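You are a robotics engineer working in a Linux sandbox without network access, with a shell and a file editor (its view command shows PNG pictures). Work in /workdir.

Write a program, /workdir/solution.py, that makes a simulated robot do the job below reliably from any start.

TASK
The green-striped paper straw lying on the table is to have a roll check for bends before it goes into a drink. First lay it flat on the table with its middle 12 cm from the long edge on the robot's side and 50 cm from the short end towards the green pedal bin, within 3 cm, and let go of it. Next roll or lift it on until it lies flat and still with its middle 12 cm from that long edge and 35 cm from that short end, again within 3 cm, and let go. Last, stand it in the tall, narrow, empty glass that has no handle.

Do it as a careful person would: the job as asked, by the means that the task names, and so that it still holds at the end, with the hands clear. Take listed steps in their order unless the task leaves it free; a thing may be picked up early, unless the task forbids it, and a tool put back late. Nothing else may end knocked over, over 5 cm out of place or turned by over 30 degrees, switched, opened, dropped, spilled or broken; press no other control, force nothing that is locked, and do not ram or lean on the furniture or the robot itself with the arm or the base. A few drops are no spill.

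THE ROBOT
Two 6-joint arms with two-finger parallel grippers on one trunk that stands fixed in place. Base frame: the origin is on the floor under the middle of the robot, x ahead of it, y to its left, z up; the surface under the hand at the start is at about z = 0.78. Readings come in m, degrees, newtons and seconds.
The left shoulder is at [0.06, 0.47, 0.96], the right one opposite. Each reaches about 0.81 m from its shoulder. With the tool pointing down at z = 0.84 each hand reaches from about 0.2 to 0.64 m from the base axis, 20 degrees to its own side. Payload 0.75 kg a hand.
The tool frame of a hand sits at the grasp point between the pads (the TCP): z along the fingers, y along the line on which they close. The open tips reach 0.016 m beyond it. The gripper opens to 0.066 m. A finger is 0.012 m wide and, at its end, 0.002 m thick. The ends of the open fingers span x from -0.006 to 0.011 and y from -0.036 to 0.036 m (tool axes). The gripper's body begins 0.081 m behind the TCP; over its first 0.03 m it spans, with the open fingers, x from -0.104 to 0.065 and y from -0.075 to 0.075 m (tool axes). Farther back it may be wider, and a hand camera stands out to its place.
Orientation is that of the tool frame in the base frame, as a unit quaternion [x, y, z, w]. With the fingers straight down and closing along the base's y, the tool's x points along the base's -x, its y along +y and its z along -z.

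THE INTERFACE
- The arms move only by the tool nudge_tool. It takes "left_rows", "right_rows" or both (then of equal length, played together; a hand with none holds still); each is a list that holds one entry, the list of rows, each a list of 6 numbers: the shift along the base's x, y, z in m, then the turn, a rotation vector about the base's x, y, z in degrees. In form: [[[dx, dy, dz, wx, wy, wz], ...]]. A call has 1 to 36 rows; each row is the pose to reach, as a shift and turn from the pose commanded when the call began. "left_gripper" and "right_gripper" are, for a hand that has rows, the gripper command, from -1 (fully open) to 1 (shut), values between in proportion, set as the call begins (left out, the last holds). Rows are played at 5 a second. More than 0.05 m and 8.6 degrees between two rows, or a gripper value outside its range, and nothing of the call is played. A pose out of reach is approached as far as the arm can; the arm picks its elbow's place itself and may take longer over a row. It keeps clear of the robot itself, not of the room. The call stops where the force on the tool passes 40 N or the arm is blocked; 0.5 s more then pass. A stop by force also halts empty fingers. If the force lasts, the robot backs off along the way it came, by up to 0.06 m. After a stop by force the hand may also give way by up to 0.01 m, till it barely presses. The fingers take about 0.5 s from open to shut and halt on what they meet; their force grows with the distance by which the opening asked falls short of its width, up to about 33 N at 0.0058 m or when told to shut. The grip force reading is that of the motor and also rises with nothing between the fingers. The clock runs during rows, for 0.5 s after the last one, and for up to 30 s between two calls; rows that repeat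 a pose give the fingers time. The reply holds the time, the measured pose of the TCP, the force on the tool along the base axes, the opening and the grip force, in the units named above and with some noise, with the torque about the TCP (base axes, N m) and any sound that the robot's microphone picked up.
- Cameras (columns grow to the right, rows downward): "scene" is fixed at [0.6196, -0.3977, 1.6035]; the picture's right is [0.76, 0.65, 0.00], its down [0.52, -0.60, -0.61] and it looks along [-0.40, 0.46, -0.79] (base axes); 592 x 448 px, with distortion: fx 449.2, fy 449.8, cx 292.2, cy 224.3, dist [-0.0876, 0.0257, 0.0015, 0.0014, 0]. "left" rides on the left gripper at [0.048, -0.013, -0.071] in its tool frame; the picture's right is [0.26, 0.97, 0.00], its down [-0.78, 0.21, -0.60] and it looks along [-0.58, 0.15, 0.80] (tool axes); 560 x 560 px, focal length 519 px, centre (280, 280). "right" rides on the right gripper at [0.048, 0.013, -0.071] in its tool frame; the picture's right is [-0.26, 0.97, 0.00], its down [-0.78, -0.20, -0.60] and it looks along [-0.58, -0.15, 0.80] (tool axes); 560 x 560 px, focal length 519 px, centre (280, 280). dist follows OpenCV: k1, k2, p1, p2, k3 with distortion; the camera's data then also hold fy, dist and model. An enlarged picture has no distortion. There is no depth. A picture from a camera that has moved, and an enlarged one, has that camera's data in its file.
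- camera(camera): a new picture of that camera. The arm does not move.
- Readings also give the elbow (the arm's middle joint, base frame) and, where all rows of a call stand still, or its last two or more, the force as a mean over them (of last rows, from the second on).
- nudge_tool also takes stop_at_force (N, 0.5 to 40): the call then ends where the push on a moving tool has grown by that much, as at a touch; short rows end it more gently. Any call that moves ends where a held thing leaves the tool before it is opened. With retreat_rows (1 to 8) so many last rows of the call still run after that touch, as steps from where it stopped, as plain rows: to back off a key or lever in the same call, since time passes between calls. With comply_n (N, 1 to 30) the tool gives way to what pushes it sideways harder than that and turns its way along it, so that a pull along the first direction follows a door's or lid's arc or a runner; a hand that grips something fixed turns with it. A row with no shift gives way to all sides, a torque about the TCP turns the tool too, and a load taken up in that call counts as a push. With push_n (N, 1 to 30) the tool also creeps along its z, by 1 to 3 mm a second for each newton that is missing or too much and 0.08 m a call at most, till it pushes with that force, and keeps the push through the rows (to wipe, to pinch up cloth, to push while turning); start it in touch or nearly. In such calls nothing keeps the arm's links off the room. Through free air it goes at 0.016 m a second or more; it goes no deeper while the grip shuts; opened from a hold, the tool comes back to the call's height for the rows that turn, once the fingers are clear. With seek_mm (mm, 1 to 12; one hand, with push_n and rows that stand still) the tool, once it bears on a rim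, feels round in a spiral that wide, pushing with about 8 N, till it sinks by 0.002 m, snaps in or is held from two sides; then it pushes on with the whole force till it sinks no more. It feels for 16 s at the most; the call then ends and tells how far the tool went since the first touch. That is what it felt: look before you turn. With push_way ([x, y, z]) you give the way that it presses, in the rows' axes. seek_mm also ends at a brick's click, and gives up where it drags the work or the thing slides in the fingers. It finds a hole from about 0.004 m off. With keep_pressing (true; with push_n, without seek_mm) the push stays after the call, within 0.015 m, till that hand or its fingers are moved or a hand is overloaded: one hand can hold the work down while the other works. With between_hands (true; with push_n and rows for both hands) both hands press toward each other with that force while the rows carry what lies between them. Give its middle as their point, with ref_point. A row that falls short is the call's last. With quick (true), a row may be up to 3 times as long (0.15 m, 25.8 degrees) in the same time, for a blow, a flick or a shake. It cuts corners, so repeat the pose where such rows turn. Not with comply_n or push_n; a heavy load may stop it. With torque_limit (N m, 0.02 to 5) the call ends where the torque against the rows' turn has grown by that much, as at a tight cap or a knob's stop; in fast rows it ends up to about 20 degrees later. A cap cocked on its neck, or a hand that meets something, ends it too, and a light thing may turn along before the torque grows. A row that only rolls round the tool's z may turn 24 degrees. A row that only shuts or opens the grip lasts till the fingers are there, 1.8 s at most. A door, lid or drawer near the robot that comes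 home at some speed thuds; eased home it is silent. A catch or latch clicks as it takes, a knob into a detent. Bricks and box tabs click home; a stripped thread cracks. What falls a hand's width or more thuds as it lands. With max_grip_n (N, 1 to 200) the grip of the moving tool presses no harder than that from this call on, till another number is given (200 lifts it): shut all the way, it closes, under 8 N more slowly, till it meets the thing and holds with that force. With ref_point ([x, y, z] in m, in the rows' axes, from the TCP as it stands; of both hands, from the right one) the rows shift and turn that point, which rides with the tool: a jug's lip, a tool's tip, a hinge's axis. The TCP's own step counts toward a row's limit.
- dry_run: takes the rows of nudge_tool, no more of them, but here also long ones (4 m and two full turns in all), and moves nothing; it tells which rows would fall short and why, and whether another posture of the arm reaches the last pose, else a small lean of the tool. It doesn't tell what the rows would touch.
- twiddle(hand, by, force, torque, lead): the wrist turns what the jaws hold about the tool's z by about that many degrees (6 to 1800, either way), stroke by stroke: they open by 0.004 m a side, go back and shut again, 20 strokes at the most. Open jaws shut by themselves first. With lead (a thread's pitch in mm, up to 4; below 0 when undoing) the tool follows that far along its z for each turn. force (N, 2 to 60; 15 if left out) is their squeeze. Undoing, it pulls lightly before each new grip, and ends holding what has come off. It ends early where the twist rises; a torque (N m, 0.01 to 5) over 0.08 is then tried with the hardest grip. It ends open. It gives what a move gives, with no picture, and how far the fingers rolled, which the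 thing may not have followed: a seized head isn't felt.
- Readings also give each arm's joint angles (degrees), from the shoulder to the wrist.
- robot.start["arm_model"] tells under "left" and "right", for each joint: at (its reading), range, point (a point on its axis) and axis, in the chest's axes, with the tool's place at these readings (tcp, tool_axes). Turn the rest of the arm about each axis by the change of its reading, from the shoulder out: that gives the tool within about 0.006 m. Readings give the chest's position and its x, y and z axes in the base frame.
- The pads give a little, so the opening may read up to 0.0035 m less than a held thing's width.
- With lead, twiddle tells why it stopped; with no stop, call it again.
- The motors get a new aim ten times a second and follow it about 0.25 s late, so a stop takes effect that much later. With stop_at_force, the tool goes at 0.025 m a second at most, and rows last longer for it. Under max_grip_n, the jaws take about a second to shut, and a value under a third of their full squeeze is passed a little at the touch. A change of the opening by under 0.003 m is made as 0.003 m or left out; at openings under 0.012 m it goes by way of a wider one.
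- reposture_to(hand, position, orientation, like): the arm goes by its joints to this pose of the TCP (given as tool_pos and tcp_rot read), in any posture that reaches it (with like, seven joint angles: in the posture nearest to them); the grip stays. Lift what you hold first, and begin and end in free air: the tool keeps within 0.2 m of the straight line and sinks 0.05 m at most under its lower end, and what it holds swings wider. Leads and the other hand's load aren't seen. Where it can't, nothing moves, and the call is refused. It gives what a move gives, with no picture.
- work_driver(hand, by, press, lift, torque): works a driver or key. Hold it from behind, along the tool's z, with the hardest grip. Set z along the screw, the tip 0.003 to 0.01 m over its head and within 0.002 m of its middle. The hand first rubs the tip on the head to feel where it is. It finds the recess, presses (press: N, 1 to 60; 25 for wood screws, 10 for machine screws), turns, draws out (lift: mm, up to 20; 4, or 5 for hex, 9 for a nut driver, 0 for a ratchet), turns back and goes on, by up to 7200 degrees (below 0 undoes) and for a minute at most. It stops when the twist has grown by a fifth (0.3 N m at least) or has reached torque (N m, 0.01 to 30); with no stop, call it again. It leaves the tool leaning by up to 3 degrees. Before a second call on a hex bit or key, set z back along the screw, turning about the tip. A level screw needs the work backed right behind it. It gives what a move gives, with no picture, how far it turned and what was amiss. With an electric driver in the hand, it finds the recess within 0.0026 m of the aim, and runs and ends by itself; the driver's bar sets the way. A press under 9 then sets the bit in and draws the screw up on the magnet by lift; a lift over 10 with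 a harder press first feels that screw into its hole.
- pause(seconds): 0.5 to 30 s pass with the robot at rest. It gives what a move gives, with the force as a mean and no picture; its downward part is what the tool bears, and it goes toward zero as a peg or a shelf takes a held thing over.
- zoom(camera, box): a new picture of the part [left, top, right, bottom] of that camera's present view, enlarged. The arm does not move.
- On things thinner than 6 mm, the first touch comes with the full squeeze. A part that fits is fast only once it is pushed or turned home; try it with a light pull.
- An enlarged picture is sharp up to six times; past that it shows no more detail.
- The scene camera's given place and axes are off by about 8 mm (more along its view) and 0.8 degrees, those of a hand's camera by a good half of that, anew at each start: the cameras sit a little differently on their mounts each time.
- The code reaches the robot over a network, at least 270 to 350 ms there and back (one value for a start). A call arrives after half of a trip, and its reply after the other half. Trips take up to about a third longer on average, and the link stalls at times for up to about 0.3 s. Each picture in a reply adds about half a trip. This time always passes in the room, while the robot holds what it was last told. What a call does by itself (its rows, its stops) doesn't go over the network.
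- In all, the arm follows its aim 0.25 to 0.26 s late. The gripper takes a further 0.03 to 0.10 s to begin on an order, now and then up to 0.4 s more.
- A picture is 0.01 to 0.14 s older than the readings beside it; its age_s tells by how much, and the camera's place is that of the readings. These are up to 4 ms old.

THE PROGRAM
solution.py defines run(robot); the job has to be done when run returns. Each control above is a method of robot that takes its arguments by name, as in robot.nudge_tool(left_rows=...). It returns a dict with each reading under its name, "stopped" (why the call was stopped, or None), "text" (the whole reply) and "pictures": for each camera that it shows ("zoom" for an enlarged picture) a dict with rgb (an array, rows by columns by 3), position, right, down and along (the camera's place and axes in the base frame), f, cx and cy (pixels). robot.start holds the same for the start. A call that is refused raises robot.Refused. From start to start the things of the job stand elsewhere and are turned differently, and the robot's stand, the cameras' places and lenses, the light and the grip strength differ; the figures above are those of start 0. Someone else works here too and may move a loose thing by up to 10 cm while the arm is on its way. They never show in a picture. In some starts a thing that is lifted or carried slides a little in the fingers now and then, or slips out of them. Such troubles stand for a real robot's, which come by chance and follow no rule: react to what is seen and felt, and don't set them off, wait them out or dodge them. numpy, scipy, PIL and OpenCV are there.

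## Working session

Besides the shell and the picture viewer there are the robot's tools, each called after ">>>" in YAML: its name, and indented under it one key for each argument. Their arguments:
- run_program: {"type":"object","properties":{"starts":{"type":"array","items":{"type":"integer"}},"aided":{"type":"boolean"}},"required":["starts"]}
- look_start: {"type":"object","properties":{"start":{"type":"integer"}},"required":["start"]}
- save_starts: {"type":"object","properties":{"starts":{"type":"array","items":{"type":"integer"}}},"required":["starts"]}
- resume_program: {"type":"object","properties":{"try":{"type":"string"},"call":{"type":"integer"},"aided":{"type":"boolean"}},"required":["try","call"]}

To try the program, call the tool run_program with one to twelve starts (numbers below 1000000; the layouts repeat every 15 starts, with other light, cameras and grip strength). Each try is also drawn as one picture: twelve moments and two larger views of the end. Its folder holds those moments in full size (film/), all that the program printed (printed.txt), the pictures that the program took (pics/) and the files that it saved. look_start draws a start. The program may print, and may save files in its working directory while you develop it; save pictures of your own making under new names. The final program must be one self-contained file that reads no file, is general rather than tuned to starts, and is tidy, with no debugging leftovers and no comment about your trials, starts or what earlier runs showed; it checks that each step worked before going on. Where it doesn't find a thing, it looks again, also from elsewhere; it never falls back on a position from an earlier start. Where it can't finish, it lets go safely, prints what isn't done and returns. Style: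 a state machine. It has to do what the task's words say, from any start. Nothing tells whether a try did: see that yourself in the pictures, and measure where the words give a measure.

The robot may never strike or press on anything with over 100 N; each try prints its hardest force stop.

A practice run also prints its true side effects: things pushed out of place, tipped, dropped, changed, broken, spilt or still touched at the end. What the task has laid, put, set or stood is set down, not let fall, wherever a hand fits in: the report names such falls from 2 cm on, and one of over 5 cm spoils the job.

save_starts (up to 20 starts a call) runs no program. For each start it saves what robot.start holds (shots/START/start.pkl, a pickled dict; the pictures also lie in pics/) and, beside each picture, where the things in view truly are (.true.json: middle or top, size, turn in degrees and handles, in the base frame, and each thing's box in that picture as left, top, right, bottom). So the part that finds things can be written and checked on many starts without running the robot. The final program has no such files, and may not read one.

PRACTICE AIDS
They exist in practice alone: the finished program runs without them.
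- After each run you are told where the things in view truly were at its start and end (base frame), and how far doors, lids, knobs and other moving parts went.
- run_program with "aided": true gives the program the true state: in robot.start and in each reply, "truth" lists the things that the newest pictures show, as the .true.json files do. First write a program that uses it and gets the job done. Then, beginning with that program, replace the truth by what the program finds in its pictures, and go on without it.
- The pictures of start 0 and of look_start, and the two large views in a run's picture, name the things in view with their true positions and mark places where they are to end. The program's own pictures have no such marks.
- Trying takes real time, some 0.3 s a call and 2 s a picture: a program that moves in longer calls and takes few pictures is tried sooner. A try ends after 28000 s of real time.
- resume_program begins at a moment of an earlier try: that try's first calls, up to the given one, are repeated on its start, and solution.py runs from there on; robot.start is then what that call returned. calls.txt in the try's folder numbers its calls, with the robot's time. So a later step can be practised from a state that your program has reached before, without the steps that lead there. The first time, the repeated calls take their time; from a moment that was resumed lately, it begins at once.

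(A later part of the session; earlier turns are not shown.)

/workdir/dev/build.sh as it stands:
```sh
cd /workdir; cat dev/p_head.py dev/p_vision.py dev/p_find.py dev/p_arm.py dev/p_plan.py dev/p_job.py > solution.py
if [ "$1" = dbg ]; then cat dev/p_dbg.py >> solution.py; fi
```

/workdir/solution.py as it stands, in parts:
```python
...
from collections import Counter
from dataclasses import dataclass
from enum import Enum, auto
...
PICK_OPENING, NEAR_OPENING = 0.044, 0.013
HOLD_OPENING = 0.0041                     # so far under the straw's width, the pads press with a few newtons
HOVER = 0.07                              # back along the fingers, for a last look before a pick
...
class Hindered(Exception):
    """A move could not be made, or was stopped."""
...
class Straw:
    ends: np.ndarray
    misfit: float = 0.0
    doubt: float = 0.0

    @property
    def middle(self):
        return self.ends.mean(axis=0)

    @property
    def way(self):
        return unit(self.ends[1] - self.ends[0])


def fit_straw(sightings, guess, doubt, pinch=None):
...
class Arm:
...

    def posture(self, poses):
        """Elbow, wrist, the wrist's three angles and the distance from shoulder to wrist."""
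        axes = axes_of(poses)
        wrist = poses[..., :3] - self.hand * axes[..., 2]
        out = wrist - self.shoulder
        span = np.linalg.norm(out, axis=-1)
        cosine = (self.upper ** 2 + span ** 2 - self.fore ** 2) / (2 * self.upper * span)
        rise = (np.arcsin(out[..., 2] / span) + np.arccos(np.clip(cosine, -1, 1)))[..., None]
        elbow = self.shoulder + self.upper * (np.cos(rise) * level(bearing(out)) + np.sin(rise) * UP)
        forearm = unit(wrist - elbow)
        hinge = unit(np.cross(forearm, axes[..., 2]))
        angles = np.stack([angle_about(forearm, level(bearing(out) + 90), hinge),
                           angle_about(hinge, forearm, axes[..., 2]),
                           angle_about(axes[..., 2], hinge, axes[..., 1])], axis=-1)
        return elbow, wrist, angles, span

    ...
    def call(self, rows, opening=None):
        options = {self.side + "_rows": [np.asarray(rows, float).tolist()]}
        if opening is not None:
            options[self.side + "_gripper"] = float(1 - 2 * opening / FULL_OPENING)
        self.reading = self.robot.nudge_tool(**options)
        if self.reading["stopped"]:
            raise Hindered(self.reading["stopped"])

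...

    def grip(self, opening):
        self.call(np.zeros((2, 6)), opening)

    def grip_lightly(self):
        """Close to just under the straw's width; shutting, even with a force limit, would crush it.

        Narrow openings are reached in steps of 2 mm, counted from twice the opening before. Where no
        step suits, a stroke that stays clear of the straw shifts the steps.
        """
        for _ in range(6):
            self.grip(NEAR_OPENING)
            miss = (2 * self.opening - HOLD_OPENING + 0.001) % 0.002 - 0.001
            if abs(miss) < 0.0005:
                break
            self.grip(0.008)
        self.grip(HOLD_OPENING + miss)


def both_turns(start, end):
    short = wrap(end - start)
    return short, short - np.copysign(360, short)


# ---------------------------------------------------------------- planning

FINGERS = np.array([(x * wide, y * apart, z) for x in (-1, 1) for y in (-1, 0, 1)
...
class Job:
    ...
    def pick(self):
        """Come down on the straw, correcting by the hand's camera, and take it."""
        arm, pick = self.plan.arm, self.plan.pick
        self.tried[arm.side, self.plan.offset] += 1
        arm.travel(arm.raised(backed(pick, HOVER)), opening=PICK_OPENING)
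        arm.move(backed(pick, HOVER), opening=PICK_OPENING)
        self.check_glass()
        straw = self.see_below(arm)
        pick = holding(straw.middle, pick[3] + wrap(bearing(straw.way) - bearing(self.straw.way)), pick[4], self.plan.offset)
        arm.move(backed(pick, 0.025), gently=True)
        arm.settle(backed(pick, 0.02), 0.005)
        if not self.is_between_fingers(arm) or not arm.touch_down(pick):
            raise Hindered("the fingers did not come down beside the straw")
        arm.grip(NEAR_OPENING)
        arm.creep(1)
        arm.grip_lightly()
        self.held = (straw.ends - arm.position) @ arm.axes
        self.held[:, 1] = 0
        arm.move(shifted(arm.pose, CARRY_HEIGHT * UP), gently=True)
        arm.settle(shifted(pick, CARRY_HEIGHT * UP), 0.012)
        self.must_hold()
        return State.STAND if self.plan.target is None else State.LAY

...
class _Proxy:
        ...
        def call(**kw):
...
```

>>> run_program:
  starts: [1,5,7,8,16,20,22,3,23,31]
  aided: true

```text
start 1: the program ran to its end; ended at 33 s after 25 calls; force stops 0; side effects: straws straw3 broken; picture: runs/018_start1/film.png
truly, at the start (base frame, m): paper straw middle [0.432, 0.273, 0.783], turned -90.0 degrees; table front strip top [0.375, 0.35, 0.78], turned -90.0 degrees; tall glass middle [0.36, -0.192, 0.855], turned 126.0 degrees; artificial flower bunch middle [0.644, 0.157, 0.877], turned -90.0 degrees
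truly, at the end (base frame, m): paper straw middle [0.431, 0.273, 0.783], turned -84.0 degrees; table front strip top [0.375, 0.35, 0.78], turned -90.0 degrees; clear plastic tub middle [0.65, 0.35, 0.812], turned -88.0 degrees; coconut jelly middle [0.649, 0.35, 0.79]; tall glass middle [0.36, -0.192, 0.855], turned 126.0 degrees; woven flower basket middle [0.657, 0.165, 0.826], turned -90.0 degrees; artificial flower bunch middle [0.644, 0.157, 0.877], turned -90.0 degrees

start 5: the program ran to its end; ended at 38 s after 30 calls; force stops 0; side effects: straws straw3 broken; picture: runs/018_start5/film.png
truly, at the start (base frame, m): paper straw middle [0.438, 0.217, 0.783], turned -90.0 degrees; table front strip top [0.425, 0.35, 0.78], turned -90.0 degrees; tall glass top [0.496, -0.122, 0.794], turned -129.0 degrees; tall glass middle [0.496, -0.122, 0.855], turned -129.0 degrees; artificial flower bunch middle [0.694, 0.157, 0.877], turned -90.0 degrees; woven flower basket middle [0.707, 0.165, 0.826], turned -90.0 degrees; clear plastic tub middle [0.7, 0.35, 0.812], turned -88.0 degrees; coconut jelly middle [0.699, 0.35, 0.79]
truly, at the end (base frame, m): paper straw middle [0.434, 0.217, 0.783], turned -87.0 degrees; table front strip top [0.425, 0.35, 0.78], turned -90.0 degrees; tall glass top [0.496, -0.122, 0.794], turned -129.0 degrees; woven flower basket middle [0.707, 0.165, 0.826], turned -90.0 degrees; artificial flower bunch middle [0.694, 0.157, 0.877], turned -90.0 degrees; clear plastic tub middle [0.7, 0.35, 0.812], turned -88.0 degrees; coconut jelly middle [0.699, 0.35, 0.79]; tall glass middle [0.496, -0.122, 0.855], turned -129.0 degrees; spoon middle [0.67, -0.109, 0.789], turned -4.0 degrees

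start 7: the program ran to its end; ended at 41 s after 29 calls; force stops 0; side effects: straws straw3 broken; picture: runs/018_start7/film.png
truly, at the start (base frame, m): paper straw middle [0.414, 0.243, 0.783], turned -90.0 degrees; table front strip top [0.375, 0.35, 0.78], turned -90.0 degrees; tall glass middle [0.406, -0.189, 0.855], turned 159.0 degrees; artificial flower bunch middle [0.644, 0.157, 0.877], turned -90.0 degrees; woven flower basket middle [0.657, 0.165, 0.826], turned -90.0 degrees; clear plastic tub middle [0.65, 0.35, 0.812], turned -88.0 degrees; coconut jelly middle [0.649, 0.35, 0.79]
truly, at the end (base frame, m): paper straw middle [0.412, 0.243, 0.783], turned -90.0 degrees; table front strip top [0.375, 0.35, 0.78], turned -90.0 degrees; clear plastic tub middle [0.65, 0.35, 0.812], turned -88.0 degrees; coconut jelly middle [0.649, 0.35, 0.79]; woven flower basket middle [0.657, 0.165, 0.826], turned -90.0 degrees; artificial flower bunch middle [0.644, 0.157, 0.877], turned -90.0 degrees; tall glass middle [0.406, -0.189, 0.855], turned 159.0 degrees; spoon middle [0.62, -0.022, 0.789], turned -4.0 degrees; ice cube middle [0.772, 0.024, 0.796], turned 143.0 degrees

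start 8: the program ran to its end; ended at 102 s after 76 calls; force stops 0; side effects: none; picture: runs/018_start8/film.png
truly, at the start (base frame, m): paper straw middle [0.405, 0.245, 0.783], turned -90.0 degrees; table front strip top [0.325, 0.3, 0.78], turned -90.0 degrees; tall glass middle [0.308, -0.174, 0.855], turned 73.0 degrees; teaspoon middle [0.54, -0.258, 0.787], turned 5.0 degrees; dial middle [0.54, -0.358, 0.828], turned to 0.0 degrees (shut 0.0, open 355.0); spoon middle [0.57, -0.088, 0.789], turned -4.0 degrees; kitchen timer middle [0.54, -0.358, 0.797], turned -90.0 degrees; artificial flower bunch middle [0.594, 0.108, 0.877], turned -90.0 degrees; bar spoon middle [0.61, -0.213, 0.784], turned -2.0 degrees; serving spoon middle [0.6, -0.153, 0.791], turned 3.0 degrees; woven flower basket middle [0.607, 0.115, 0.826], turned -90.0 degrees
truly, at the end (base frame, m): paper straw middle [0.404, 0.245, 0.783], turned -90.0 degrees; table front strip top [0.325, 0.3, 0.78], turned -90.0 degrees; tall glass middle [0.308, -0.174, 0.855], turned 73.0 degrees; clear plastic tub middle [0.6, 0.3, 0.812], turned -88.0 degrees; coconut jelly middle [0.599, 0.3, 0.79]; woven flower basket middle [0.607, 0.115, 0.826], turned -90.0 degrees; artificial flower bunch middle [0.594, 0.108, 0.877], turned -90.0 degrees; teaspoon middle [0.54, -0.258, 0.787], turned 5.0 degrees; dial middle [0.54, -0.358, 0.828], turned to 0.0 degrees (shut 0.0, open 355.0); spoon middle [0.57, -0.088, 0.789], turned -4.0 degrees; kitchen timer middle [0.54, -0.358, 0.797], turned -90.0 degrees; bar spoon middle [0.61, -0.213, 0.784], turned -2.0 degrees; serving spoon middle [0.6, -0.153, 0.791], turned 3.0 degrees
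truly, parts that move: dial turns from 0 (shut) to 355 (open) degrees: 0 at the start, 0 to 0 on the way, 0 at the end

start 16: the program ran to its end; ended at 39 s after 32 calls; force stops 0; side effects: none; picture: runs/018_start16/film.png
truly, at the start (base frame, m): paper straw middle [0.432, 0.273, 0.783], turned -90.0 degrees; table front strip top [0.375, 0.35, 0.78], turned -90.0 degrees; tall glass middle [0.36, -0.192, 0.855], turned 126.0 degrees; artificial flower bunch middle [0.644, 0.158, 0.877], turned -90.0 degrees; teaspoon middle [0.59, -0.266, 0.787], turned 5.0 degrees; woven flower basket middle [0.657, 0.165, 0.826], turned -90.0 degrees; dial middle [0.59, -0.366, 0.828], turned to 0.0 degrees (shut 0.0, open 355.0); spoon middle [0.62, -0.096, 0.789], turned -4.0 degrees; kitchen timer middle [0.59, -0.366, 0.797], turned -90.0 degrees; bar spoon middle [0.66, -0.221, 0.784], turned -2.0 degrees; serving spoon middle [0.65, -0.161, 0.791], turned 3.0 degrees; clear plastic tub middle [0.65, 0.35, 0.812], turned -88.0 degrees; coconut jelly middle [0.649, 0.35, 0.79]
truly, at the end (base frame, m): paper straw middle [0.43, 0.273, 0.783], turned -84.0 degrees; tall glass middle [0.36, -0.192, 0.855], turned 126.0 degrees; clear plastic tub middle [0.65, 0.35, 0.812], turned -88.0 degrees; coconut jelly middle [0.649, 0.35, 0.79]; woven flower basket middle [0.657, 0.165, 0.826], turned -90.0 degrees; artificial flower bunch middle [0.644, 0.158, 0.877], turned -90.0 degrees; teaspoon middle [0.59, -0.266, 0.787], turned 5.0 degrees; dial middle [0.59, -0.366, 0.828], turned to 0.0 degrees (shut 0.0, open 355.0); spoon middle [0.62, -0.096, 0.789], turned -4.0 degrees; kitchen timer middle [0.59, -0.366, 0.797], turned -90.0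 degrees; bar spoon middle [0.66, -0.221, 0.784], turned -2.0 degrees; serving spoon middle [0.65, -0.161, 0.791], turned 3.0 degrees
truly, parts that move: dial turns from 0 (shut) to 355 (open) degrees: 0 at the start, 0 to 0 on the way, 0 at the end

start 20: the program ran to its end; ended at 208 s after 149 calls; force stops 0; side effects: none; picture: runs/018_start20/film.png
truly, at the start (base frame, m): paper straw middle [0.438, 0.217, 0.783], turned -90.0 degrees; table front strip top [0.425, 0.35, 0.78], turned -90.0 degrees; tall glass middle [0.496, -0.122, 0.855], turned -129.0 degrees; artificial flower bunch middle [0.694, 0.157, 0.877], turned -90.0 degrees; teaspoon middle [0.64, -0.279, 0.787], turned 5.0 degrees; woven flower basket middle [0.707, 0.165, 0.826], turned -90.0 degrees; dial middle [0.64, -0.379, 0.828], turned to 0.0 degrees (shut 0.0, open 355.0); spoon middle [0.67, -0.109, 0.789], turned -4.0 degrees; kitchen timer middle [0.64, -0.379, 0.797], turned -90.0 degrees; clear plastic tub middle [0.7, 0.35, 0.812], turned -88.0 degrees; bar spoon middle [0.71, -0.234, 0.784], turned -2.0 degrees; coconut jelly middle [0.699, 0.35, 0.79]; serving spoon middle [0.7, -0.174, 0.791], turned 3.0 degrees
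truly, at the end (base frame, m): paper straw middle [0.433, 0.219, 0.783], turned -87.0 degrees; tall glass middle [0.496, -0.122, 0.855], turned -129.0 degrees; woven flower basket middle [0.707, 0.165, 0.826], turned -90.0 degrees; artificial flower bunch middle [0.694, 0.157, 0.877], turned -90.0 degrees; clear plastic tub middle [0.7, 0.35, 0.812], turned -88.0 degrees; coconut jelly middle [0.699, 0.35, 0.79]; teaspoon middle [0.64, -0.279, 0.787], turned 5.0 degrees; dial middle [0.64, -0.379, 0.828], turned to 0.0 degrees (shut 0.0, open 355.0); spoon middle [0.67, -0.109, 0.789], turned -4.0 degrees; kitchen timer middle [0.64, -0.379, 0.797], turned -90.0 degrees; bar spoon middle [0.71, -0.234, 0.784], turned -2.0 degrees; serving spoon middle [0.7, -0.174, 0.791], turned 3.0 degrees
truly, parts that move: dial turns from 0 (shut) to 355 (open) degrees: 0 at the start, 0 to 0 on the way, 0 at the end

start 22: the program ran to its end; ended at 85 s after 60 calls; force stops 0; side effects: none; picture: runs/018_start22/film.png
truly, at the start (base frame, m): paper straw middle [0.414, 0.243, 0.783], turned -90.0 degrees; table front strip top [0.375, 0.35, 0.78], turned -90.0 degrees; tall glass top [0.406, -0.189, 0.794], turned 159.0 degrees; tall glass middle [0.406, -0.189, 0.855], turned 159.0 degrees; artificial flower bunch middle [0.644, 0.158, 0.877], turned -90.0 degrees; woven flower basket middle [0.657, 0.165, 0.826], turned -90.0 degrees; dial middle [0.59, -0.292, 0.828], turned to 0.0 degrees (shut 0.0, open 355.0); clear plastic tub middle [0.65, 0.35, 0.812], turned -88.0 degrees; coconut jelly middle [0.649, 0.35, 0.79]; teaspoon middle [0.59, -0.192, 0.787], turned 5.0 degrees; kitchen timer middle [0.59, -0.292, 0.797], turned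 -90.0 degrees; spoon middle [0.62, -0.022, 0.789], turned -4.0 degrees
truly, at the end (base frame, m): paper straw middle [0.412, 0.243, 0.783], turned -90.0 degrees; table front strip top [0.375, 0.35, 0.78], turned -90.0 degrees; tall glass top [0.406, -0.189, 0.794], turned 159.0 degrees; tall glass middle [0.406, -0.189, 0.855], turned 159.0 degrees; clear plastic tub middle [0.65, 0.35, 0.812], turned -88.0 degrees; coconut jelly middle [0.649, 0.35, 0.79]; woven flower basket middle [0.657, 0.165, 0.826], turned -90.0 degrees; artificial flower bunch middle [0.644, 0.158, 0.877], turned -90.0 degrees; dial middle [0.59, -0.292, 0.828], turned to 0.0 degrees (shut 0.0, open 355.0); spoon middle [0.62, -0.022, 0.789], turned -4.0 degrees; teaspoon middle [0.59, -0.192, 0.787], turned 5.0 degrees; kitchen timer middle [0.59, -0.292, 0.797], turned -90.0 degrees; ice cube middle [0.772, 0.024, 0.796], turned 143.0 degrees
truly, parts that move: dial turns from 0 (shut) to 355 (open) degrees: 0 at the start, 0 to 0 on the way, 0 at the end

start 3: the program ran to its end; ended at 42 s after 31 calls; force stops 0; side effects: none; picture: runs/018_start3/film.png
truly, at the start (base frame, m): paper straw middle [0.451, 0.21, 0.783], turned -90.0 degrees; table front strip top [0.375, 0.35, 0.78], turned -90.0 degrees; tall glass middle [0.453, -0.167, 0.855], turned -106.0 degrees; artificial flower bunch middle [0.644, 0.158, 0.877], turned -90.0 degrees; woven flower basket middle [0.657, 0.165, 0.826], turned -90.0 degrees; clear plastic tub middle [0.65, 0.35, 0.812], turned -88.0 degrees; coconut jelly middle [0.649, 0.35, 0.79]; teaspoon middle [0.619, -0.24, 0.787], turned 5.0 degrees; spoon middle [0.649, -0.07, 0.789], turned -4.0 degrees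; dial middle [0.619, -0.34, 0.828], turned to 0.0 degrees (shut 0.0, open 355.0); kitchen timer middle [0.619, -0.34, 0.797], turned -90.0 degrees; serving spoon middle [0.679, -0.135, 0.791], turned 3.0 degrees; bar spoon middle [0.689, -0.195, 0.784], turned -2.0 degrees
truly, at the end (base frame, m): paper straw middle [0.451, 0.211, 0.783], turned -89.0 degrees; table front strip top [0.375, 0.35, 0.78], turned -90.0 degrees; tall glass middle [0.453, -0.167, 0.855], turned -106.0 degrees; woven flower basket middle [0.657, 0.165, 0.826], turned -90.0 degrees; artificial flower bunch middle [0.644, 0.158, 0.877], turned -90.0 degrees; clear plastic tub middle [0.65, 0.35, 0.812], turned -88.0 degrees; coconut jelly middle [0.649, 0.35, 0.79]; spoon middle [0.649, -0.07, 0.789], turned -4.0 degrees; teaspoon middle [0.619, -0.24, 0.787], turned 5.0 degrees; dial middle [0.619, -0.34, 0.828], turned to 0.0 degrees (shut 0.0, open 355.0); kitchen timer middle [0.619, -0.34, 0.797], turned -90.0 degrees; ice cube middle [0.801, -0.024, 0.796], turned 143.0 degrees; serving spoon middle [0.679, -0.135, 0.791], turned 3.0 degrees; bar spoon middle [0.689, -0.195, 0.784], turned -2.0 degrees
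truly, parts that move: dial turns from 0 (shut) to 355 (open) degrees: 0 at the start, 0 to 0 on the way, 0 at the end

start 23: the program ran to its end; ended at 96 s after 67 calls; force stops 0; side effects: none; picture: runs/018_start23/film.png
truly, at the start (base frame, m): paper straw middle [0.405, 0.245, 0.783], turned -90.0 degrees; table front strip top [0.325, 0.3, 0.78], turned -90.0 degrees; tall glass middle [0.308, -0.174, 0.855], turned 73.0 degrees; teaspoon middle [0.54, -0.258, 0.787], turned 5.0 degrees; dial middle [0.54, -0.358, 0.828], turned to 0.0 degrees (shut 0.0, open 355.0); kitchen timer middle [0.54, -0.358, 0.797], turned -90.0 degrees; spoon middle [0.57, -0.088, 0.789], turned -4.0 degrees; artificial flower bunch middle [0.594, 0.107, 0.877], turned -90.0 degrees; bar spoon middle [0.61, -0.213, 0.784], turned -2.0 degrees; serving spoon middle [0.6, -0.153, 0.791], turned 3.0 degrees; woven flower basket middle [0.607, 0.115, 0.826], turned -90.0 degrees; ice cube middle [0.722, -0.083, 0.796], turned -145.0 degrees; clear plastic tub middle [0.6, 0.3, 0.812], turned -88.0 degrees; ice cube middle [0.722, -0.042, 0.796], turned 143.0 degrees; coconut jelly middle [0.599, 0.3, 0.79]; ice cube middle [0.75, -0.063, 0.796], turned -73.0 degrees
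truly, at the end (base frame, m): paper straw middle [0.403, 0.246, 0.783], turned -90.0 degrees; table front strip top [0.325, 0.3, 0.78], turned -90.0 degrees; tall glass middle [0.308, -0.174, 0.855], turned 73.0 degrees; clear plastic tub middle [0.6, 0.3, 0.812], turned -88.0 degrees; coconut jelly middle [0.599, 0.3, 0.79]; woven flower basket middle [0.607, 0.115, 0.826], turned -90.0 degrees; artificial flower bunch middle [0.594, 0.107, 0.877], turned -90.0 degrees; teaspoon middle [0.54, -0.258, 0.787], turned 5.0 degrees; dial middle [0.54, -0.358, 0.828], turned to 0.0 degrees (shut 0.0, open 355.0); kitchen timer middle [0.54, -0.358, 0.797], turned -90.0 degrees; spoon middle [0.57, -0.088, 0.789], turned -4.0 degrees; bar spoon middle [0.61, -0.213, 0.784], turned -2.0 degrees; serving spoon middle [0.6, -0.153, 0.791], turned 3.0 degrees; ice cube middle [0.722, -0.083, 0.796], turned -145.0 degrees; ice cube middle [0.722, -0.042, 0.796], turned 143.0 degrees; ice cube middle [0.75, -0.063, 0.796], turned -73.0 degrees
truly, parts that move: dial turns from 0 (shut) to 355 (open) degrees: 0 at the start, 0 to 0 on the way, 0 at the end

start 31: the program ran to its end; ended at 95 s after 74 calls; force stops 0; side effects: none; picture: runs/018_start31/film.png
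truly, at the start (base frame, m): paper straw middle [0.432, 0.273, 0.783], turned -90.0 degrees; table front strip top [0.375, 0.35, 0.78], turned -90.0 degrees; tall glass middle [0.36, -0.192, 0.855], turned 126.0 degrees; spoon middle [0.62, -0.096, 0.789], turned -4.0 degrees; teaspoon middle [0.59, -0.266, 0.787], turned 5.0 degrees; dial middle [0.59, -0.366, 0.828], turned to 0.0 degrees (shut 0.0, open 355.0); artificial flower bunch middle [0.644, 0.157, 0.877], turned -90.0 degrees; kitchen timer middle [0.59, -0.366, 0.797], turned -90.0 degrees; serving spoon middle [0.65, -0.161, 0.791], turned 3.0 degrees; bar spoon middle [0.66, -0.221, 0.784], turned -2.0 degrees
truly, at the end (base frame, m): paper straw middle [0.433, 0.272, 0.783], turned -84.0 degrees; table front strip top [0.375, 0.35, 0.78], turned -90.0 degrees; tall glass middle [0.36, -0.192, 0.855], turned 126.0 degrees; clear plastic tub middle [0.65, 0.35, 0.812], turned -88.0 degrees; coconut jelly middle [0.649, 0.35, 0.79]; woven flower basket middle [0.657, 0.165, 0.826], turned -90.0 degrees; artificial flower bunch middle [0.644, 0.157, 0.877], turned -90.0 degrees; spoon middle [0.62, -0.096, 0.789], turned -4.0 degrees; teaspoon middle [0.59, -0.266, 0.787], turned 5.0 degrees; dial middle [0.59, -0.366, 0.828], turned to 0.0 degrees (shut 0.0, open 355.0); kitchen timer middle [0.59, -0.366, 0.797], turned -90.0 degrees; serving spoon middle [0.65, -0.161, 0.791], turned 3.0 degrees; bar spoon middle [0.66, -0.221, 0.784], turned -2.0 degrees
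truly, parts that move: dial turns from 0 (shut) to 355 (open) degrees: 0 at the start, 0 to 0 on the way, 0 at the end
```

```bash
cd /workdir && grep RESULT runs/018_*/dbg.txt | sed 's/.dbg.txt.*RESULT//'
```

```text
runs/018_start1 aim 3.5-4.2 +0: fr3.7 fr3.4(-0.1) fr0.0(0.2) 3.6>4.1@0.1!
runs/018_start16 aim 3.7-4.4 +0.7: fr5.1 fr0.2(0.3) fr0.4(0.3) fr0.1(0.2) 4.0>5.1@3.5 4.4>5.1@2.2!
runs/018_start20 aim 3.7-4.4 +0.7: fr3.9 fr1.2(0.0) fr1.8(0.0) fr1.0(0.0) fr0.0(0.3) 3.8>4.9@3.7 3.8>5.3@3.1 3.8>5.3@3.6 3.8>5.3@2.3 3.8>4.9@4.6 3.8>5.3@2.8 3.8>5.3@3.0 3.8>4.9@4.4 3.8>5.3@3.6 3.8>4.9@3.3 3.8>5.3@3.0 3.8>4.9@4.1
runs/018_start22 aim 3.7-4.4 +0.7: fr5.8 fr0.0(0.3) fr0.1(0.3) 4.2>5.3@2.7 4.4>5.3@2.2 4.4>5.3@2.2 4.4>5.3@2.2 4.4>5.3@2.0 4.4>5.3@2.9 4.4>5.3@2.7 4.4>5.3@3.1 4.0>5.3@3.8 4.0>5.3@3.3 4.4>5.3@3.1 4.4>5.3@2.4
runs/018_start23 aim 4.4-5.0 +0.5: fr5.6 fr0.1(0.1) fr0.0(0.2) 4.4>5.3@2.7 4.4>5.3@2.5 4.4>5.3@2.4 4.6>5.3@2.4 4.6>5.3@2.2 4.6>5.3@2.4 4.6>5.3@2.2 4.6>5.3@1.6 4.6>5.3@1.8 4.6>5.3@2.4 4.6>5.3@2.4 4.4>5.3@2.7
runs/018_start3 aim 3.7-4.4 +0.7: fr0.6 fr0.2(0.2) fr0.0(0.2) 3.8>5.1@3.9 4.4>5.1@2.6!
runs/018_start31 aim 4.4-5.0 +0.5: fr3.8 fr1.6(0.1) fr0.1(0.0) 4.4>5.3@2.3 4.4>5.3@2.6 4.4>5.3@2.4 4.8>5.3@1.9 4.4>5.3@2.1 4.6>5.3@1.0 4.8>5.3@1.8 4.6>5.3@1.8 4.4>5.3@1.7 4.4>5.3@2.3 4.4>5.3@1.9 4.8>5.3@1.2
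runs/018_start5 aim 3.5-4.2 +0: fr3.3 fr0.6(-0.1) fr0.5(0.0) fr0.3(0.2) 3.6>4.4@0.2!
runs/018_start7 aim 3.5-4.2 +0: fr4.1 fr0.1(0.2) fr0.0(0.2) 3.8>4.8@0.0!
runs/018_start8 aim 3.7-4.4 +0.7: fr7.1 fr0.1(0.3) fr0.0(0.2) 4.0>5.2@2.8 4.4>5.3@2.6 4.0>5.2@2.9 4.4>5.3@2.7 4.0>5.2@2.3 4.4>5.3@2.6 4.0>5.2@3.2 4.4>5.2@2.6 4.4>5.2@3.1 4.2>5.2@2.3 4.0>5.2@3.0 4.4>5.3@2.6
```

```bash
cd /workdir && grep -h "stopped" runs/018_start3/dbg.txt runs/018_start16/dbg.txt | cut -c1-260; cat > dev/ed.py <<'EOF'
H, V, A, F, P, J = (f"/workdir/dev/p_{n}.py" for n in ("head", "vision", "arm", "find", "plan", "job"))
def sub(path, old, new):
    s = open(path).read()
    assert s.count(old) == 1, (path, s.count(old), old)
    open(path, "w").write(s.replace(old, new))
def between(path, start, end, new):
    s = open(path).read()
    a = s.index(start); b = s.index(end, a + 1) if end else len(s)
    open(path, "w").write(s[:a] + new + s[b:])
EOF
python - <<'EOF'
import sys; sys.path.insert(0,'dev')
from ed import *
between(H, "HOLD_OPENING =", "HOVER =", "HOLD_OPENING = 0.0049                     # any narrower, and the gripper answers with its full squeeze\n")
between(A, "    @property\n    def holds_straw", "    def posture", '''    @property
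    def squeeze(self):
        return self.reading[self.side + "_grip_force"]

    @property
    def holds_straw(self):
        return 0.002 < self.opening < 0.008 and self.squeeze > 0.6

''')
between(A, "    def grip(self, opening):", "def both_turns", '''    def grip(self, opening):
        with suppress(Hindered):
            self.call(np.zeros((2, 6)), opening)

    def grip_lightly(self):
        """With the fingertips just off the table, close until the straw is held with a few newtons.

        Narrow openings come in steps of 2 mm, counted from twice the opening before. Where no step
        lies a little under the straw's width, a stroke that stays clear of the straw shifts the steps.
        """
        for attempt in range(14):
            self.grip(NEAR_OPENING + 0.007)
            self.grip(NEAR_OPENING)
            if attempt == 0 or self.squeeze > 0.5:
                self.call([[0, 0, 0.003, 0, 0, 0]])
            elif (2 * self.opening - 0.0038) % 0.002 > 0.001 and attempt % 5:
                self.grip(0.0085)
            else:
                self.grip(HOLD_OPENING)
                if self.squeeze > 1.4:
                    return True
        return False


''')
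sub(H, "from dataclasses", "from contextlib import suppress\nfrom dataclasses")
sub(J, "        arm.grip_lightly()\n", "        if not arm.grip_lightly():\n            raise Hindered(\"the fingers closed on nothing\")\n")
EOF
sh dev/build.sh dbg; python -c "import ast;ast.parse(open('solution.py').read())"
```

```text
[ 28   37.8]   l n=2 d=[0. 0. 0. 0. 0. 0.] g=0.8454545454545455 -> [0.4501 0.239  0.7964] h=-89.8 t=-0.2 roll=-0.2 w=0.0051 gf=2.6 F=[3.9, -2.6, 3.3] stopped in row 2 (left hand): the held thing left the tool; the commanded pose is now the measured one 
[ 29   35.3]   l n=2 d=[0. 0. 0. 0. 0. 0.] g=0.8454545454545455 -> [0.4277 0.3013 0.7956] h=-90.0 t=-0.7 roll=-0.9 w=0.0051 gf=2.2 F=[-0.9, -0.2, -0.7] stopped in row 2 (left hand): the held thing left the tool; the commanded pose is now the measured one 
```

>>> run_program:
  starts: [0,1,3,4,5,6,7,8,9,10]
  aided: true

```text
start 0: the program ran to its end; ended at 259 s after 183 calls; force stops 0; side effects: none; picture: runs/019_start0/film.png
truly, at the start (base frame, m): paper straw middle [0.44, 0.128, 0.783], turned -90.0 degrees; table front strip top [0.325, 0.35, 0.78], turned -90.0 degrees; tall glass middle [0.35, -0.155, 0.855], turned -70.0 degrees; artificial flower bunch middle [0.594, 0.158, 0.877], turned -90.0 degrees; woven flower basket middle [0.607, 0.165, 0.826], turned -90.0 degrees; clear plastic tub middle [0.6, 0.35, 0.812], turned -88.0 degrees; coconut jelly middle [0.599, 0.35, 0.79]; spoon middle [0.57, -0.092, 0.789], turned -4.0 degrees; teaspoon middle [0.54, -0.262, 0.787], turned 5.0 degrees; dial middle [0.54, -0.362, 0.828], turned to 0.0 degrees (shut 0.0, open 355.0)
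truly, at the end (base frame, m): paper straw middle [0.343, -0.138, 0.891], turned -77.0 degrees; table front strip top [0.325, 0.35, 0.78], turned -90.0 degrees; tall glass top [0.35, -0.155, 0.794], turned -70.0 degrees; dial middle [0.54, -0.362, 0.828], turned to 0.0 degrees (shut 0.0, open 355.0); tall glass middle [0.35, -0.155, 0.855], turned -70.0 degrees; kitchen timer middle [0.54, -0.362, 0.797], turned -90.0 degrees; clear plastic tub middle [0.6, 0.35, 0.812], turned -88.0 degrees; coconut jelly middle [0.599, 0.35, 0.79]
truly, parts that move: dial turns from 0 (shut) to 355 (open) degrees: 0 at the start, 0 to 0 on the way, 0 at the end
Done: the straw lies 12.2 cm from the edge, 49.8 cm from the end.
Done: the straw lies 11.7 cm from the edge, 34.5 cm from the end.
Done: the straw stands in the glass.

start 1: the program ran to its end; ended at 375 s after 265 calls; force stops 0; side effects: straws straw3 broken; picture: runs/019_start1/film.png
truly, at the start (base frame, m): paper straw middle [0.432, 0.273, 0.783], turned -90.0 degrees; table front strip top [0.375, 0.35, 0.78], turned -90.0 degrees; tall glass middle [0.36, -0.192, 0.855], turned 126.0 degrees; artificial flower bunch middle [0.644, 0.157, 0.877], turned -90.0 degrees
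truly, at the end (base frame, m): paper straw middle [0.368, -0.208, 0.891], turned 115.0 degrees; table front strip top [0.375, 0.35, 0.78], turned -90.0 degrees; tall glass top [0.36, -0.192, 0.794], turned 126.0 degrees; tall glass middle [0.36, -0.192, 0.855], turned 126.0 degrees; dial middle [0.59, -0.366, 0.828], turned to 0.0 degrees (shut 0.0, open 355.0); kitchen timer middle [0.59, -0.366, 0.797], turned -90.0 degrees
truly, parts that move: dial turns from 0 (shut) to 355 (open) degrees: 0 at the start, 0 to 0 on the way, 0 at the end
Done: the straw lies 11.8 cm from the edge, 49.3 cm from the end.
Done: the straw lies 11.9 cm from the edge, 35.1 cm from the end.
Done: the straw stands in the glass.

start 3: the program ran to its end; ended at 1206 s after 899 calls; force stops 0; side effects: straws straw3 broken; picture: runs/019_start3/film.png
truly, at the start (base frame, m): paper straw middle [0.451, 0.21, 0.783], turned -90.0 degrees; table front strip top [0.375, 0.35, 0.78], turned -90.0 degrees; tall glass middle [0.453, -0.167, 0.855], turned -106.0 degrees; artificial flower bunch middle [0.644, 0.158, 0.877], turned -90.0 degrees; woven flower basket middle [0.657, 0.165, 0.826], turned -90.0 degrees; clear plastic tub middle [0.65, 0.35, 0.812], turned -88.0 degrees; coconut jelly middle [0.649, 0.35, 0.79]; teaspoon middle [0.619, -0.24, 0.787], turned 5.0 degrees; spoon middle [0.649, -0.07, 0.789], turned -4.0 degrees; dial middle [0.619, -0.34, 0.828], turned to 0.0 degrees (shut 0.0, open 355.0); kitchen timer middle [0.619, -0.34, 0.797], turned -90.0 degrees; serving spoon middle [0.679, -0.135, 0.791], turned 3.0 degrees; bar spoon middle [0.689, -0.195, 0.784], turned -2.0 degrees
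truly, at the end (base frame, m): paper straw middle [0.393, 0.087, 0.783], turned -99.0 degrees; table front strip top [0.375, 0.35, 0.78], turned -90.0 degrees; tall glass top [0.453, -0.167, 0.794], turned -106.0 degrees; tall glass middle [0.453, -0.167, 0.855], turned -106.0 degrees; dial middle [0.619, -0.34, 0.828], turned to 0.0 degrees (shut 0.0, open 355.0); kitchen timer middle [0.619, -0.34, 0.797], turned -90.0 degrees
truly, parts that move: dial turns from 0 (shut) to 355 (open) degrees: 0 at the start, 0 to 0 on the way, 0 at the end
Done: the straw lies 11.6 cm from the edge, 50.3 cm from the end.
PICK: the fingers closed on nothing
PICK: the straw is not in the fingers
PICK: the fingers closed on nothing
PICK: the fingers closed on nothing
PICK: the fingers closed on nothing
PICK: the fingers closed on nothing
PICK: the fingers closed on nothing
PICK: the fingers closed on nothing
PICK: the fingers closed on nothing
PICK: the fingers closed on nothing
PICK: the fingers closed on nothing
PICK: the fingers did not come down beside the straw
Not done: lay the straw 35 cm from the short end; stand the straw in the glass

start 4: the program ran to its end; ended at 512 s after 350 calls; force stops 0; side effects: straws straw3 broken; picture: runs/019_start4/film.png
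truly, at the start (base frame, m): paper straw middle [0.298, 0.106, 0.783], turned -90.0 degrees; tall glass middle [0.372, -0.247, 0.855], turned 100.0 degrees; artificial flower bunch middle [0.594, 0.108, 0.877], turned -90.0 degrees; woven flower basket middle [0.607, 0.115, 0.826], turned -90.0 degrees; clear plastic tub middle [0.6, 0.3, 0.812], turned -88.0 degrees; coconut jelly middle [0.599, 0.3, 0.79]; teaspoon middle [0.54, -0.32, 0.787], turned 5.0 degrees; dial middle [0.54, -0.42, 0.828], turned to 0.0 degrees (shut 0.0, open 355.0); spoon middle [0.57, -0.15, 0.789], turned -4.0 degrees
truly, at the end (base frame, m): paper straw middle [0.354, -0.244, 0.891], turned 0.0 degrees; table front strip top [0.325, 0.3, 0.78], turned -90.0 degrees; tall glass top [0.372, -0.247, 0.794], turned 100.0 degrees; tall glass middle [0.372, -0.247, 0.855], turned 100.0 degrees; dial middle [0.54, -0.42, 0.828], turned to 0.0 degrees (shut 0.0, open 355.0); kitchen timer middle [0.54, -0.42, 0.797], turned -90.0 degrees; teaspoon middle [0.54, -0.32, 0.787], turned 5.0 degrees; clear plastic tub middle [0.6, 0.3, 0.812], turned -88.0 degrees; coconut jelly middle [0.599, 0.3, 0.79]
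truly, parts that move: dial turns from 0 (shut) to 355 (open) degrees: 0 at the start, 0 to 0 on the way, 0 at the end
Done: the straw lies 12.0 cm from the edge, 49.8 cm from the end.
PICK: the fingers closed on nothing
PICK: the fingers closed on nothing
Done: the straw lies 12.2 cm from the edge, 34.5 cm from the end.
Done: the straw stands in the glass.

start 5: the program ran to its end; ended at 782 s after 581 calls; force stops 0; side effects: straws straw3 broken; picture: runs/019_start5/film.png
truly, at the start (base frame, m): paper straw middle [0.438, 0.217, 0.783], turned -90.0 degrees; table front strip top [0.425, 0.35, 0.78], turned -90.0 degrees; tall glass top [0.496, -0.122, 0.794], turned -129.0 degrees; tall glass middle [0.496, -0.122, 0.855], turned -129.0 degrees; artificial flower bunch middle [0.694, 0.157, 0.877], turned -90.0 degrees; woven flower basket middle [0.707, 0.165, 0.826], turned -90.0 degrees; clear plastic tub middle [0.7, 0.35, 0.812], turned -88.0 degrees; coconut jelly middle [0.699, 0.35, 0.79]
truly, at the end (base frame, m): paper straw middle [0.429, -0.089, 0.783], turned 177.0 degrees; table front strip top [0.425, 0.35, 0.78], turned -90.0 degrees; tall glass top [0.496, -0.124, 0.794], turned -128.0 degrees; dial middle [0.64, -0.379, 0.828], turned to 0.0 degrees (shut 0.0, open 355.0)
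truly, parts that move: dial turns from 0 (shut) to 355 (open) degrees: 0 at the start, 0 to 0 on the way, 0 at the end
Done: the straw lies 11.9 cm from the edge, 49.8 cm from the end.
Done: the straw lies 12.3 cm from the edge, 35.4 cm from the end.
PICK: the fingers closed on nothing
PICK: the fingers closed on nothing
PICK: the fingers closed on nothing
PICK: the fingers closed on nothing
PICK: the straw is not where it was
PICK: the straw is not where it was
PICK: the fingers did not come down beside the straw
PICK: the straw is not where it was
PICK: the fingers closed on nothing
No hand can take the straw as it lies.
Not done: stand the straw in the glass

start 6: the program ran to its end; ended at 352 s after 250 calls; force stops 0; side effects: none; picture: runs/019_start6/film.png
truly, at the start (base frame, m): paper straw middle [0.516, 0.046, 0.783], turned -90.0 degrees; table front strip top [0.425, 0.3, 0.78], turned -90.0 degrees; tall glass middle [0.417, -0.204, 0.855], turned 27.0 degrees; dial middle [0.64, -0.361, 0.828], turned to 0.0 degrees (shut 0.0, open 355.0); kitchen timer middle [0.64, -0.361, 0.797], turned -90.0 degrees; teaspoon middle [0.64, -0.261, 0.787], turned 5.0 degrees; artificial flower bunch middle [0.694, 0.108, 0.877], turned -90.0 degrees
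truly, at the end (base frame, m): paper straw middle [0.411, -0.185, 0.892], turned -107.0 degrees; table front strip top [0.425, 0.3, 0.78], turned -90.0 degrees; tall glass top [0.417, -0.204, 0.794], turned 27.0 degrees; tall glass middle [0.417, -0.204, 0.855], turned 27.0 degrees; dial middle [0.64, -0.361, 0.828], turned to 0.0 degrees (shut 0.0, open 355.0)
truly, parts that move: dial turns from 0 (shut) to 355 (open) degrees: 0 at the start, 0 to 0 on the way, 0 at the end
PICK: the fingers did not come down beside the straw
Done: the straw lies 11.7 cm from the edge, 49.9 cm from the end.
LAY: something is in the way under the straw
Done: the straw lies 12.0 cm from the edge, 34.7 cm from the end.
Done: the straw stands in the glass.

start 7: the program ran to its end; ended at 272 s after 189 calls; force stops 0; side effects: none; picture: runs/019_start7/film.png
truly, at the start (base frame, m): paper straw middle [0.414, 0.243, 0.783], turned -90.0 degrees; table front strip top [0.375, 0.35, 0.78], turned -90.0 degrees; tall glass middle [0.406, -0.189, 0.855], turned 159.0 degrees; artificial flower bunch middle [0.644, 0.157, 0.877], turned -90.0 degrees; woven flower basket middle [0.657, 0.165, 0.826], turned -90.0 degrees; clear plastic tub middle [0.65, 0.35, 0.812], turned -88.0 degrees; coconut jelly middle [0.649, 0.35, 0.79]
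truly, at the end (base frame, m): paper straw middle [0.39, -0.187, 0.89], turned -16.0 degrees; table front strip top [0.375, 0.35, 0.78], turned -90.0 degrees; tall glass top [0.406, -0.189, 0.794], turned 159.0 degrees; tall glass middle [0.406, -0.189, 0.855], turned 159.0 degrees; dial middle [0.59, -0.292, 0.828], turned to 0.0 degrees (shut 0.0, open 355.0); kitchen timer middle [0.59, -0.292, 0.797], turned -90.0 degrees
truly, parts that move: dial turns from 0 (shut) to 355 (open) degrees: 0 at the start, 0 to 0 on the way, 0 at the end
Done: the straw lies 11.7 cm from the edge, 50.2 cm from the end.
Done: the straw lies 12.0 cm from the edge, 35.0 cm from the end.
Done: the straw stands in the glass.

start 8: the program ran to its end; ended at 249 s after 176 calls; force stops 0; side effects: none; picture: runs/019_start8/film.png
truly, at the start (base frame, m): paper straw middle [0.405, 0.245, 0.783], turned -90.0 degrees; table front strip top [0.325, 0.3, 0.78], turned -90.0 degrees; tall glass middle [0.308, -0.174, 0.855], turned 73.0 degrees; teaspoon middle [0.54, -0.258, 0.787], turned 5.0 degrees; dial middle [0.54, -0.358, 0.828], turned to 0.0 degrees (shut 0.0, open 355.0); spoon middle [0.57, -0.088, 0.789], turned -4.0 degrees; kitchen timer middle [0.54, -0.358, 0.797], turned -90.0 degrees; artificial flower bunch middle [0.594, 0.108, 0.877], turned -90.0 degrees; bar spoon middle [0.61, -0.213, 0.784], turned -2.0 degrees; serving spoon middle [0.6, -0.153, 0.791], turned 3.0 degrees; woven flower basket middle [0.607, 0.115, 0.826], turned -90.0 degrees
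truly, at the end (base frame, m): paper straw middle [0.309, -0.174, 0.892], turned -166.0 degrees; table front strip top [0.325, 0.3, 0.78], turned -90.0 degrees; tall glass top [0.308, -0.174, 0.794], turned 73.0 degrees; tall glass middle [0.308, -0.174, 0.855], turned 73.0 degrees; dial middle [0.54, -0.358, 0.828], turned to 0.0 degrees (shut 0.0, open 355.0); kitchen timer middle [0.54, -0.358, 0.797], turned -90.0 degrees; clear plastic tub middle [0.6, 0.3, 0.812], turned -88.0 degrees
truly, parts that move: dial turns from 0 (shut) to 355 (open) degrees: 0 at the start, 0 to 0 on the way, 0 at the end
Done: the straw lies 12.3 cm from the edge, 50.0 cm from the end.
Done: the straw lies 12.2 cm from the edge, 35.3 cm from the end.
Done: the straw stands in the glass.

start 9: the program ran to its end; ended at 1367 s after 904 calls; force stops 0; side effects: straws straw3 broken; picture: runs/019_start9/film.png
truly, at the start (base frame, m): paper straw middle [0.42, 0.108, 0.783], turned -90.0 degrees; table front strip top [0.375, 0.3, 0.78], turned -90.0 degrees; tall glass middle [0.456, -0.153, 0.855], turned 111.0 degrees; artificial flower bunch middle [0.644, 0.108, 0.877], turned -90.0 degrees; woven flower basket middle [0.657, 0.115, 0.826], turned -90.0 degrees; dial middle [0.59, -0.344, 0.828], turned to 0.0 degrees (shut 0.0, open 355.0); teaspoon middle [0.59, -0.244, 0.787], turned 5.0 degrees; kitchen timer middle [0.59, -0.344, 0.797], turned -90.0 degrees; spoon middle [0.62, -0.074, 0.789], turned -4.0 degrees; clear plastic tub middle [0.65, 0.3, 0.812], turned -88.0 degrees; coconut jelly middle [0.649, 0.3, 0.79]; bar spoon middle [0.66, -0.199, 0.784], turned -2.0 degrees; serving spoon middle [0.65, -0.139, 0.791], turned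 3.0 degrees
truly, at the end (base frame, m): paper straw middle [0.357, 0.042, 0.783], turned -93.0 degrees; table front strip top [0.375, 0.3, 0.78], turned -90.0 degrees; tall glass top [0.456, -0.153, 0.794], turned 111.0 degrees; dial middle [0.59, -0.344, 0.828], turned to 0.0 degrees (shut 0.0, open 355.0); tall glass middle [0.456, -0.153, 0.855], turned 111.0 degrees; kitchen timer middle [0.59, -0.344, 0.797], turned -90.0 degrees
truly, parts that move: dial turns from 0 (shut) to 355 (open) degrees: 0 at the start, 0 to 0 on the way, 0 at the end
Done: the straw lies 11.7 cm from the edge, 50.3 cm from the end.
PICK: the fingers closed on nothing
PICK: the fingers closed on nothing
PICK: the fingers closed on nothing
PICK: the fingers closed on nothing
PICK: the fingers closed on nothing
PICK: the fingers closed on nothing
PICK: the fingers closed on nothing
PICK: the fingers did not come down beside the straw
PICK: the fingers closed on nothing
PICK: the fingers closed on nothing
PICK: the fingers closed on nothing
PICK: the fingers closed on nothing
Not done: lay the straw 35 cm from the short end; stand the straw in the glass

start 10: the program ran to its end; ended at 1131 s after 846 calls; force stops 0; side effects: straws straw3 broken; picture: runs/019_start10/film.png
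truly, at the start (base frame, m): paper straw middle [0.492, 0.026, 0.783], turned -90.0 degrees; table front strip top [0.375, 0.3, 0.78], turned -90.0 degrees; tall glass middle [0.454, -0.15, 0.855], turned -110.0 degrees; artificial flower bunch middle [0.644, 0.107, 0.877], turned -90.0 degrees; woven flower basket middle [0.657, 0.115, 0.826], turned -90.0 degrees; clear plastic tub middle [0.65, 0.3, 0.812], turned -88.0 degrees; coconut jelly middle [0.649, 0.3, 0.79]
truly, at the end (base frame, m): paper straw middle [0.528, 0.032, 0.783], turned -59.0 degrees; table front strip top [0.375, 0.3, 0.78], turned -90.0 degrees; tall glass top [0.454, -0.15, 0.794], turned -110.0 degrees; tall glass middle [0.454, -0.15, 0.855], turned -110.0 degrees; dial middle [0.622, -0.39, 0.828], turned to 0.0 degrees (shut 0.0, open 355.0); kitchen timer middle [0.622, -0.39, 0.797], turned -90.0 degrees
truly, parts that move: dial turns from 0 (shut) to 355 (open) degrees: 0 at the start, 0 to 0 on the way, 0 at the end
PICK: the fingers closed on nothing
PICK: the fingers closed on nothing
PICK: the fingers did not come down beside the straw
PICK: the fingers closed on nothing
PICK: the fingers closed on nothing
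PICK: the fingers closed on nothing
PICK: the fingers closed on nothing
PICK: the fingers did not come down beside the straw
PICK: the fingers closed on nothing
PICK: the fingers closed on nothing
PICK: the fingers closed on nothing
PICK: the fingers did not come down beside the straw
PICK: the fingers closed on nothing
Not done: lay the straw 50 cm from the short end; lay the straw 35 cm from the short end; stand the straw in the glass
```

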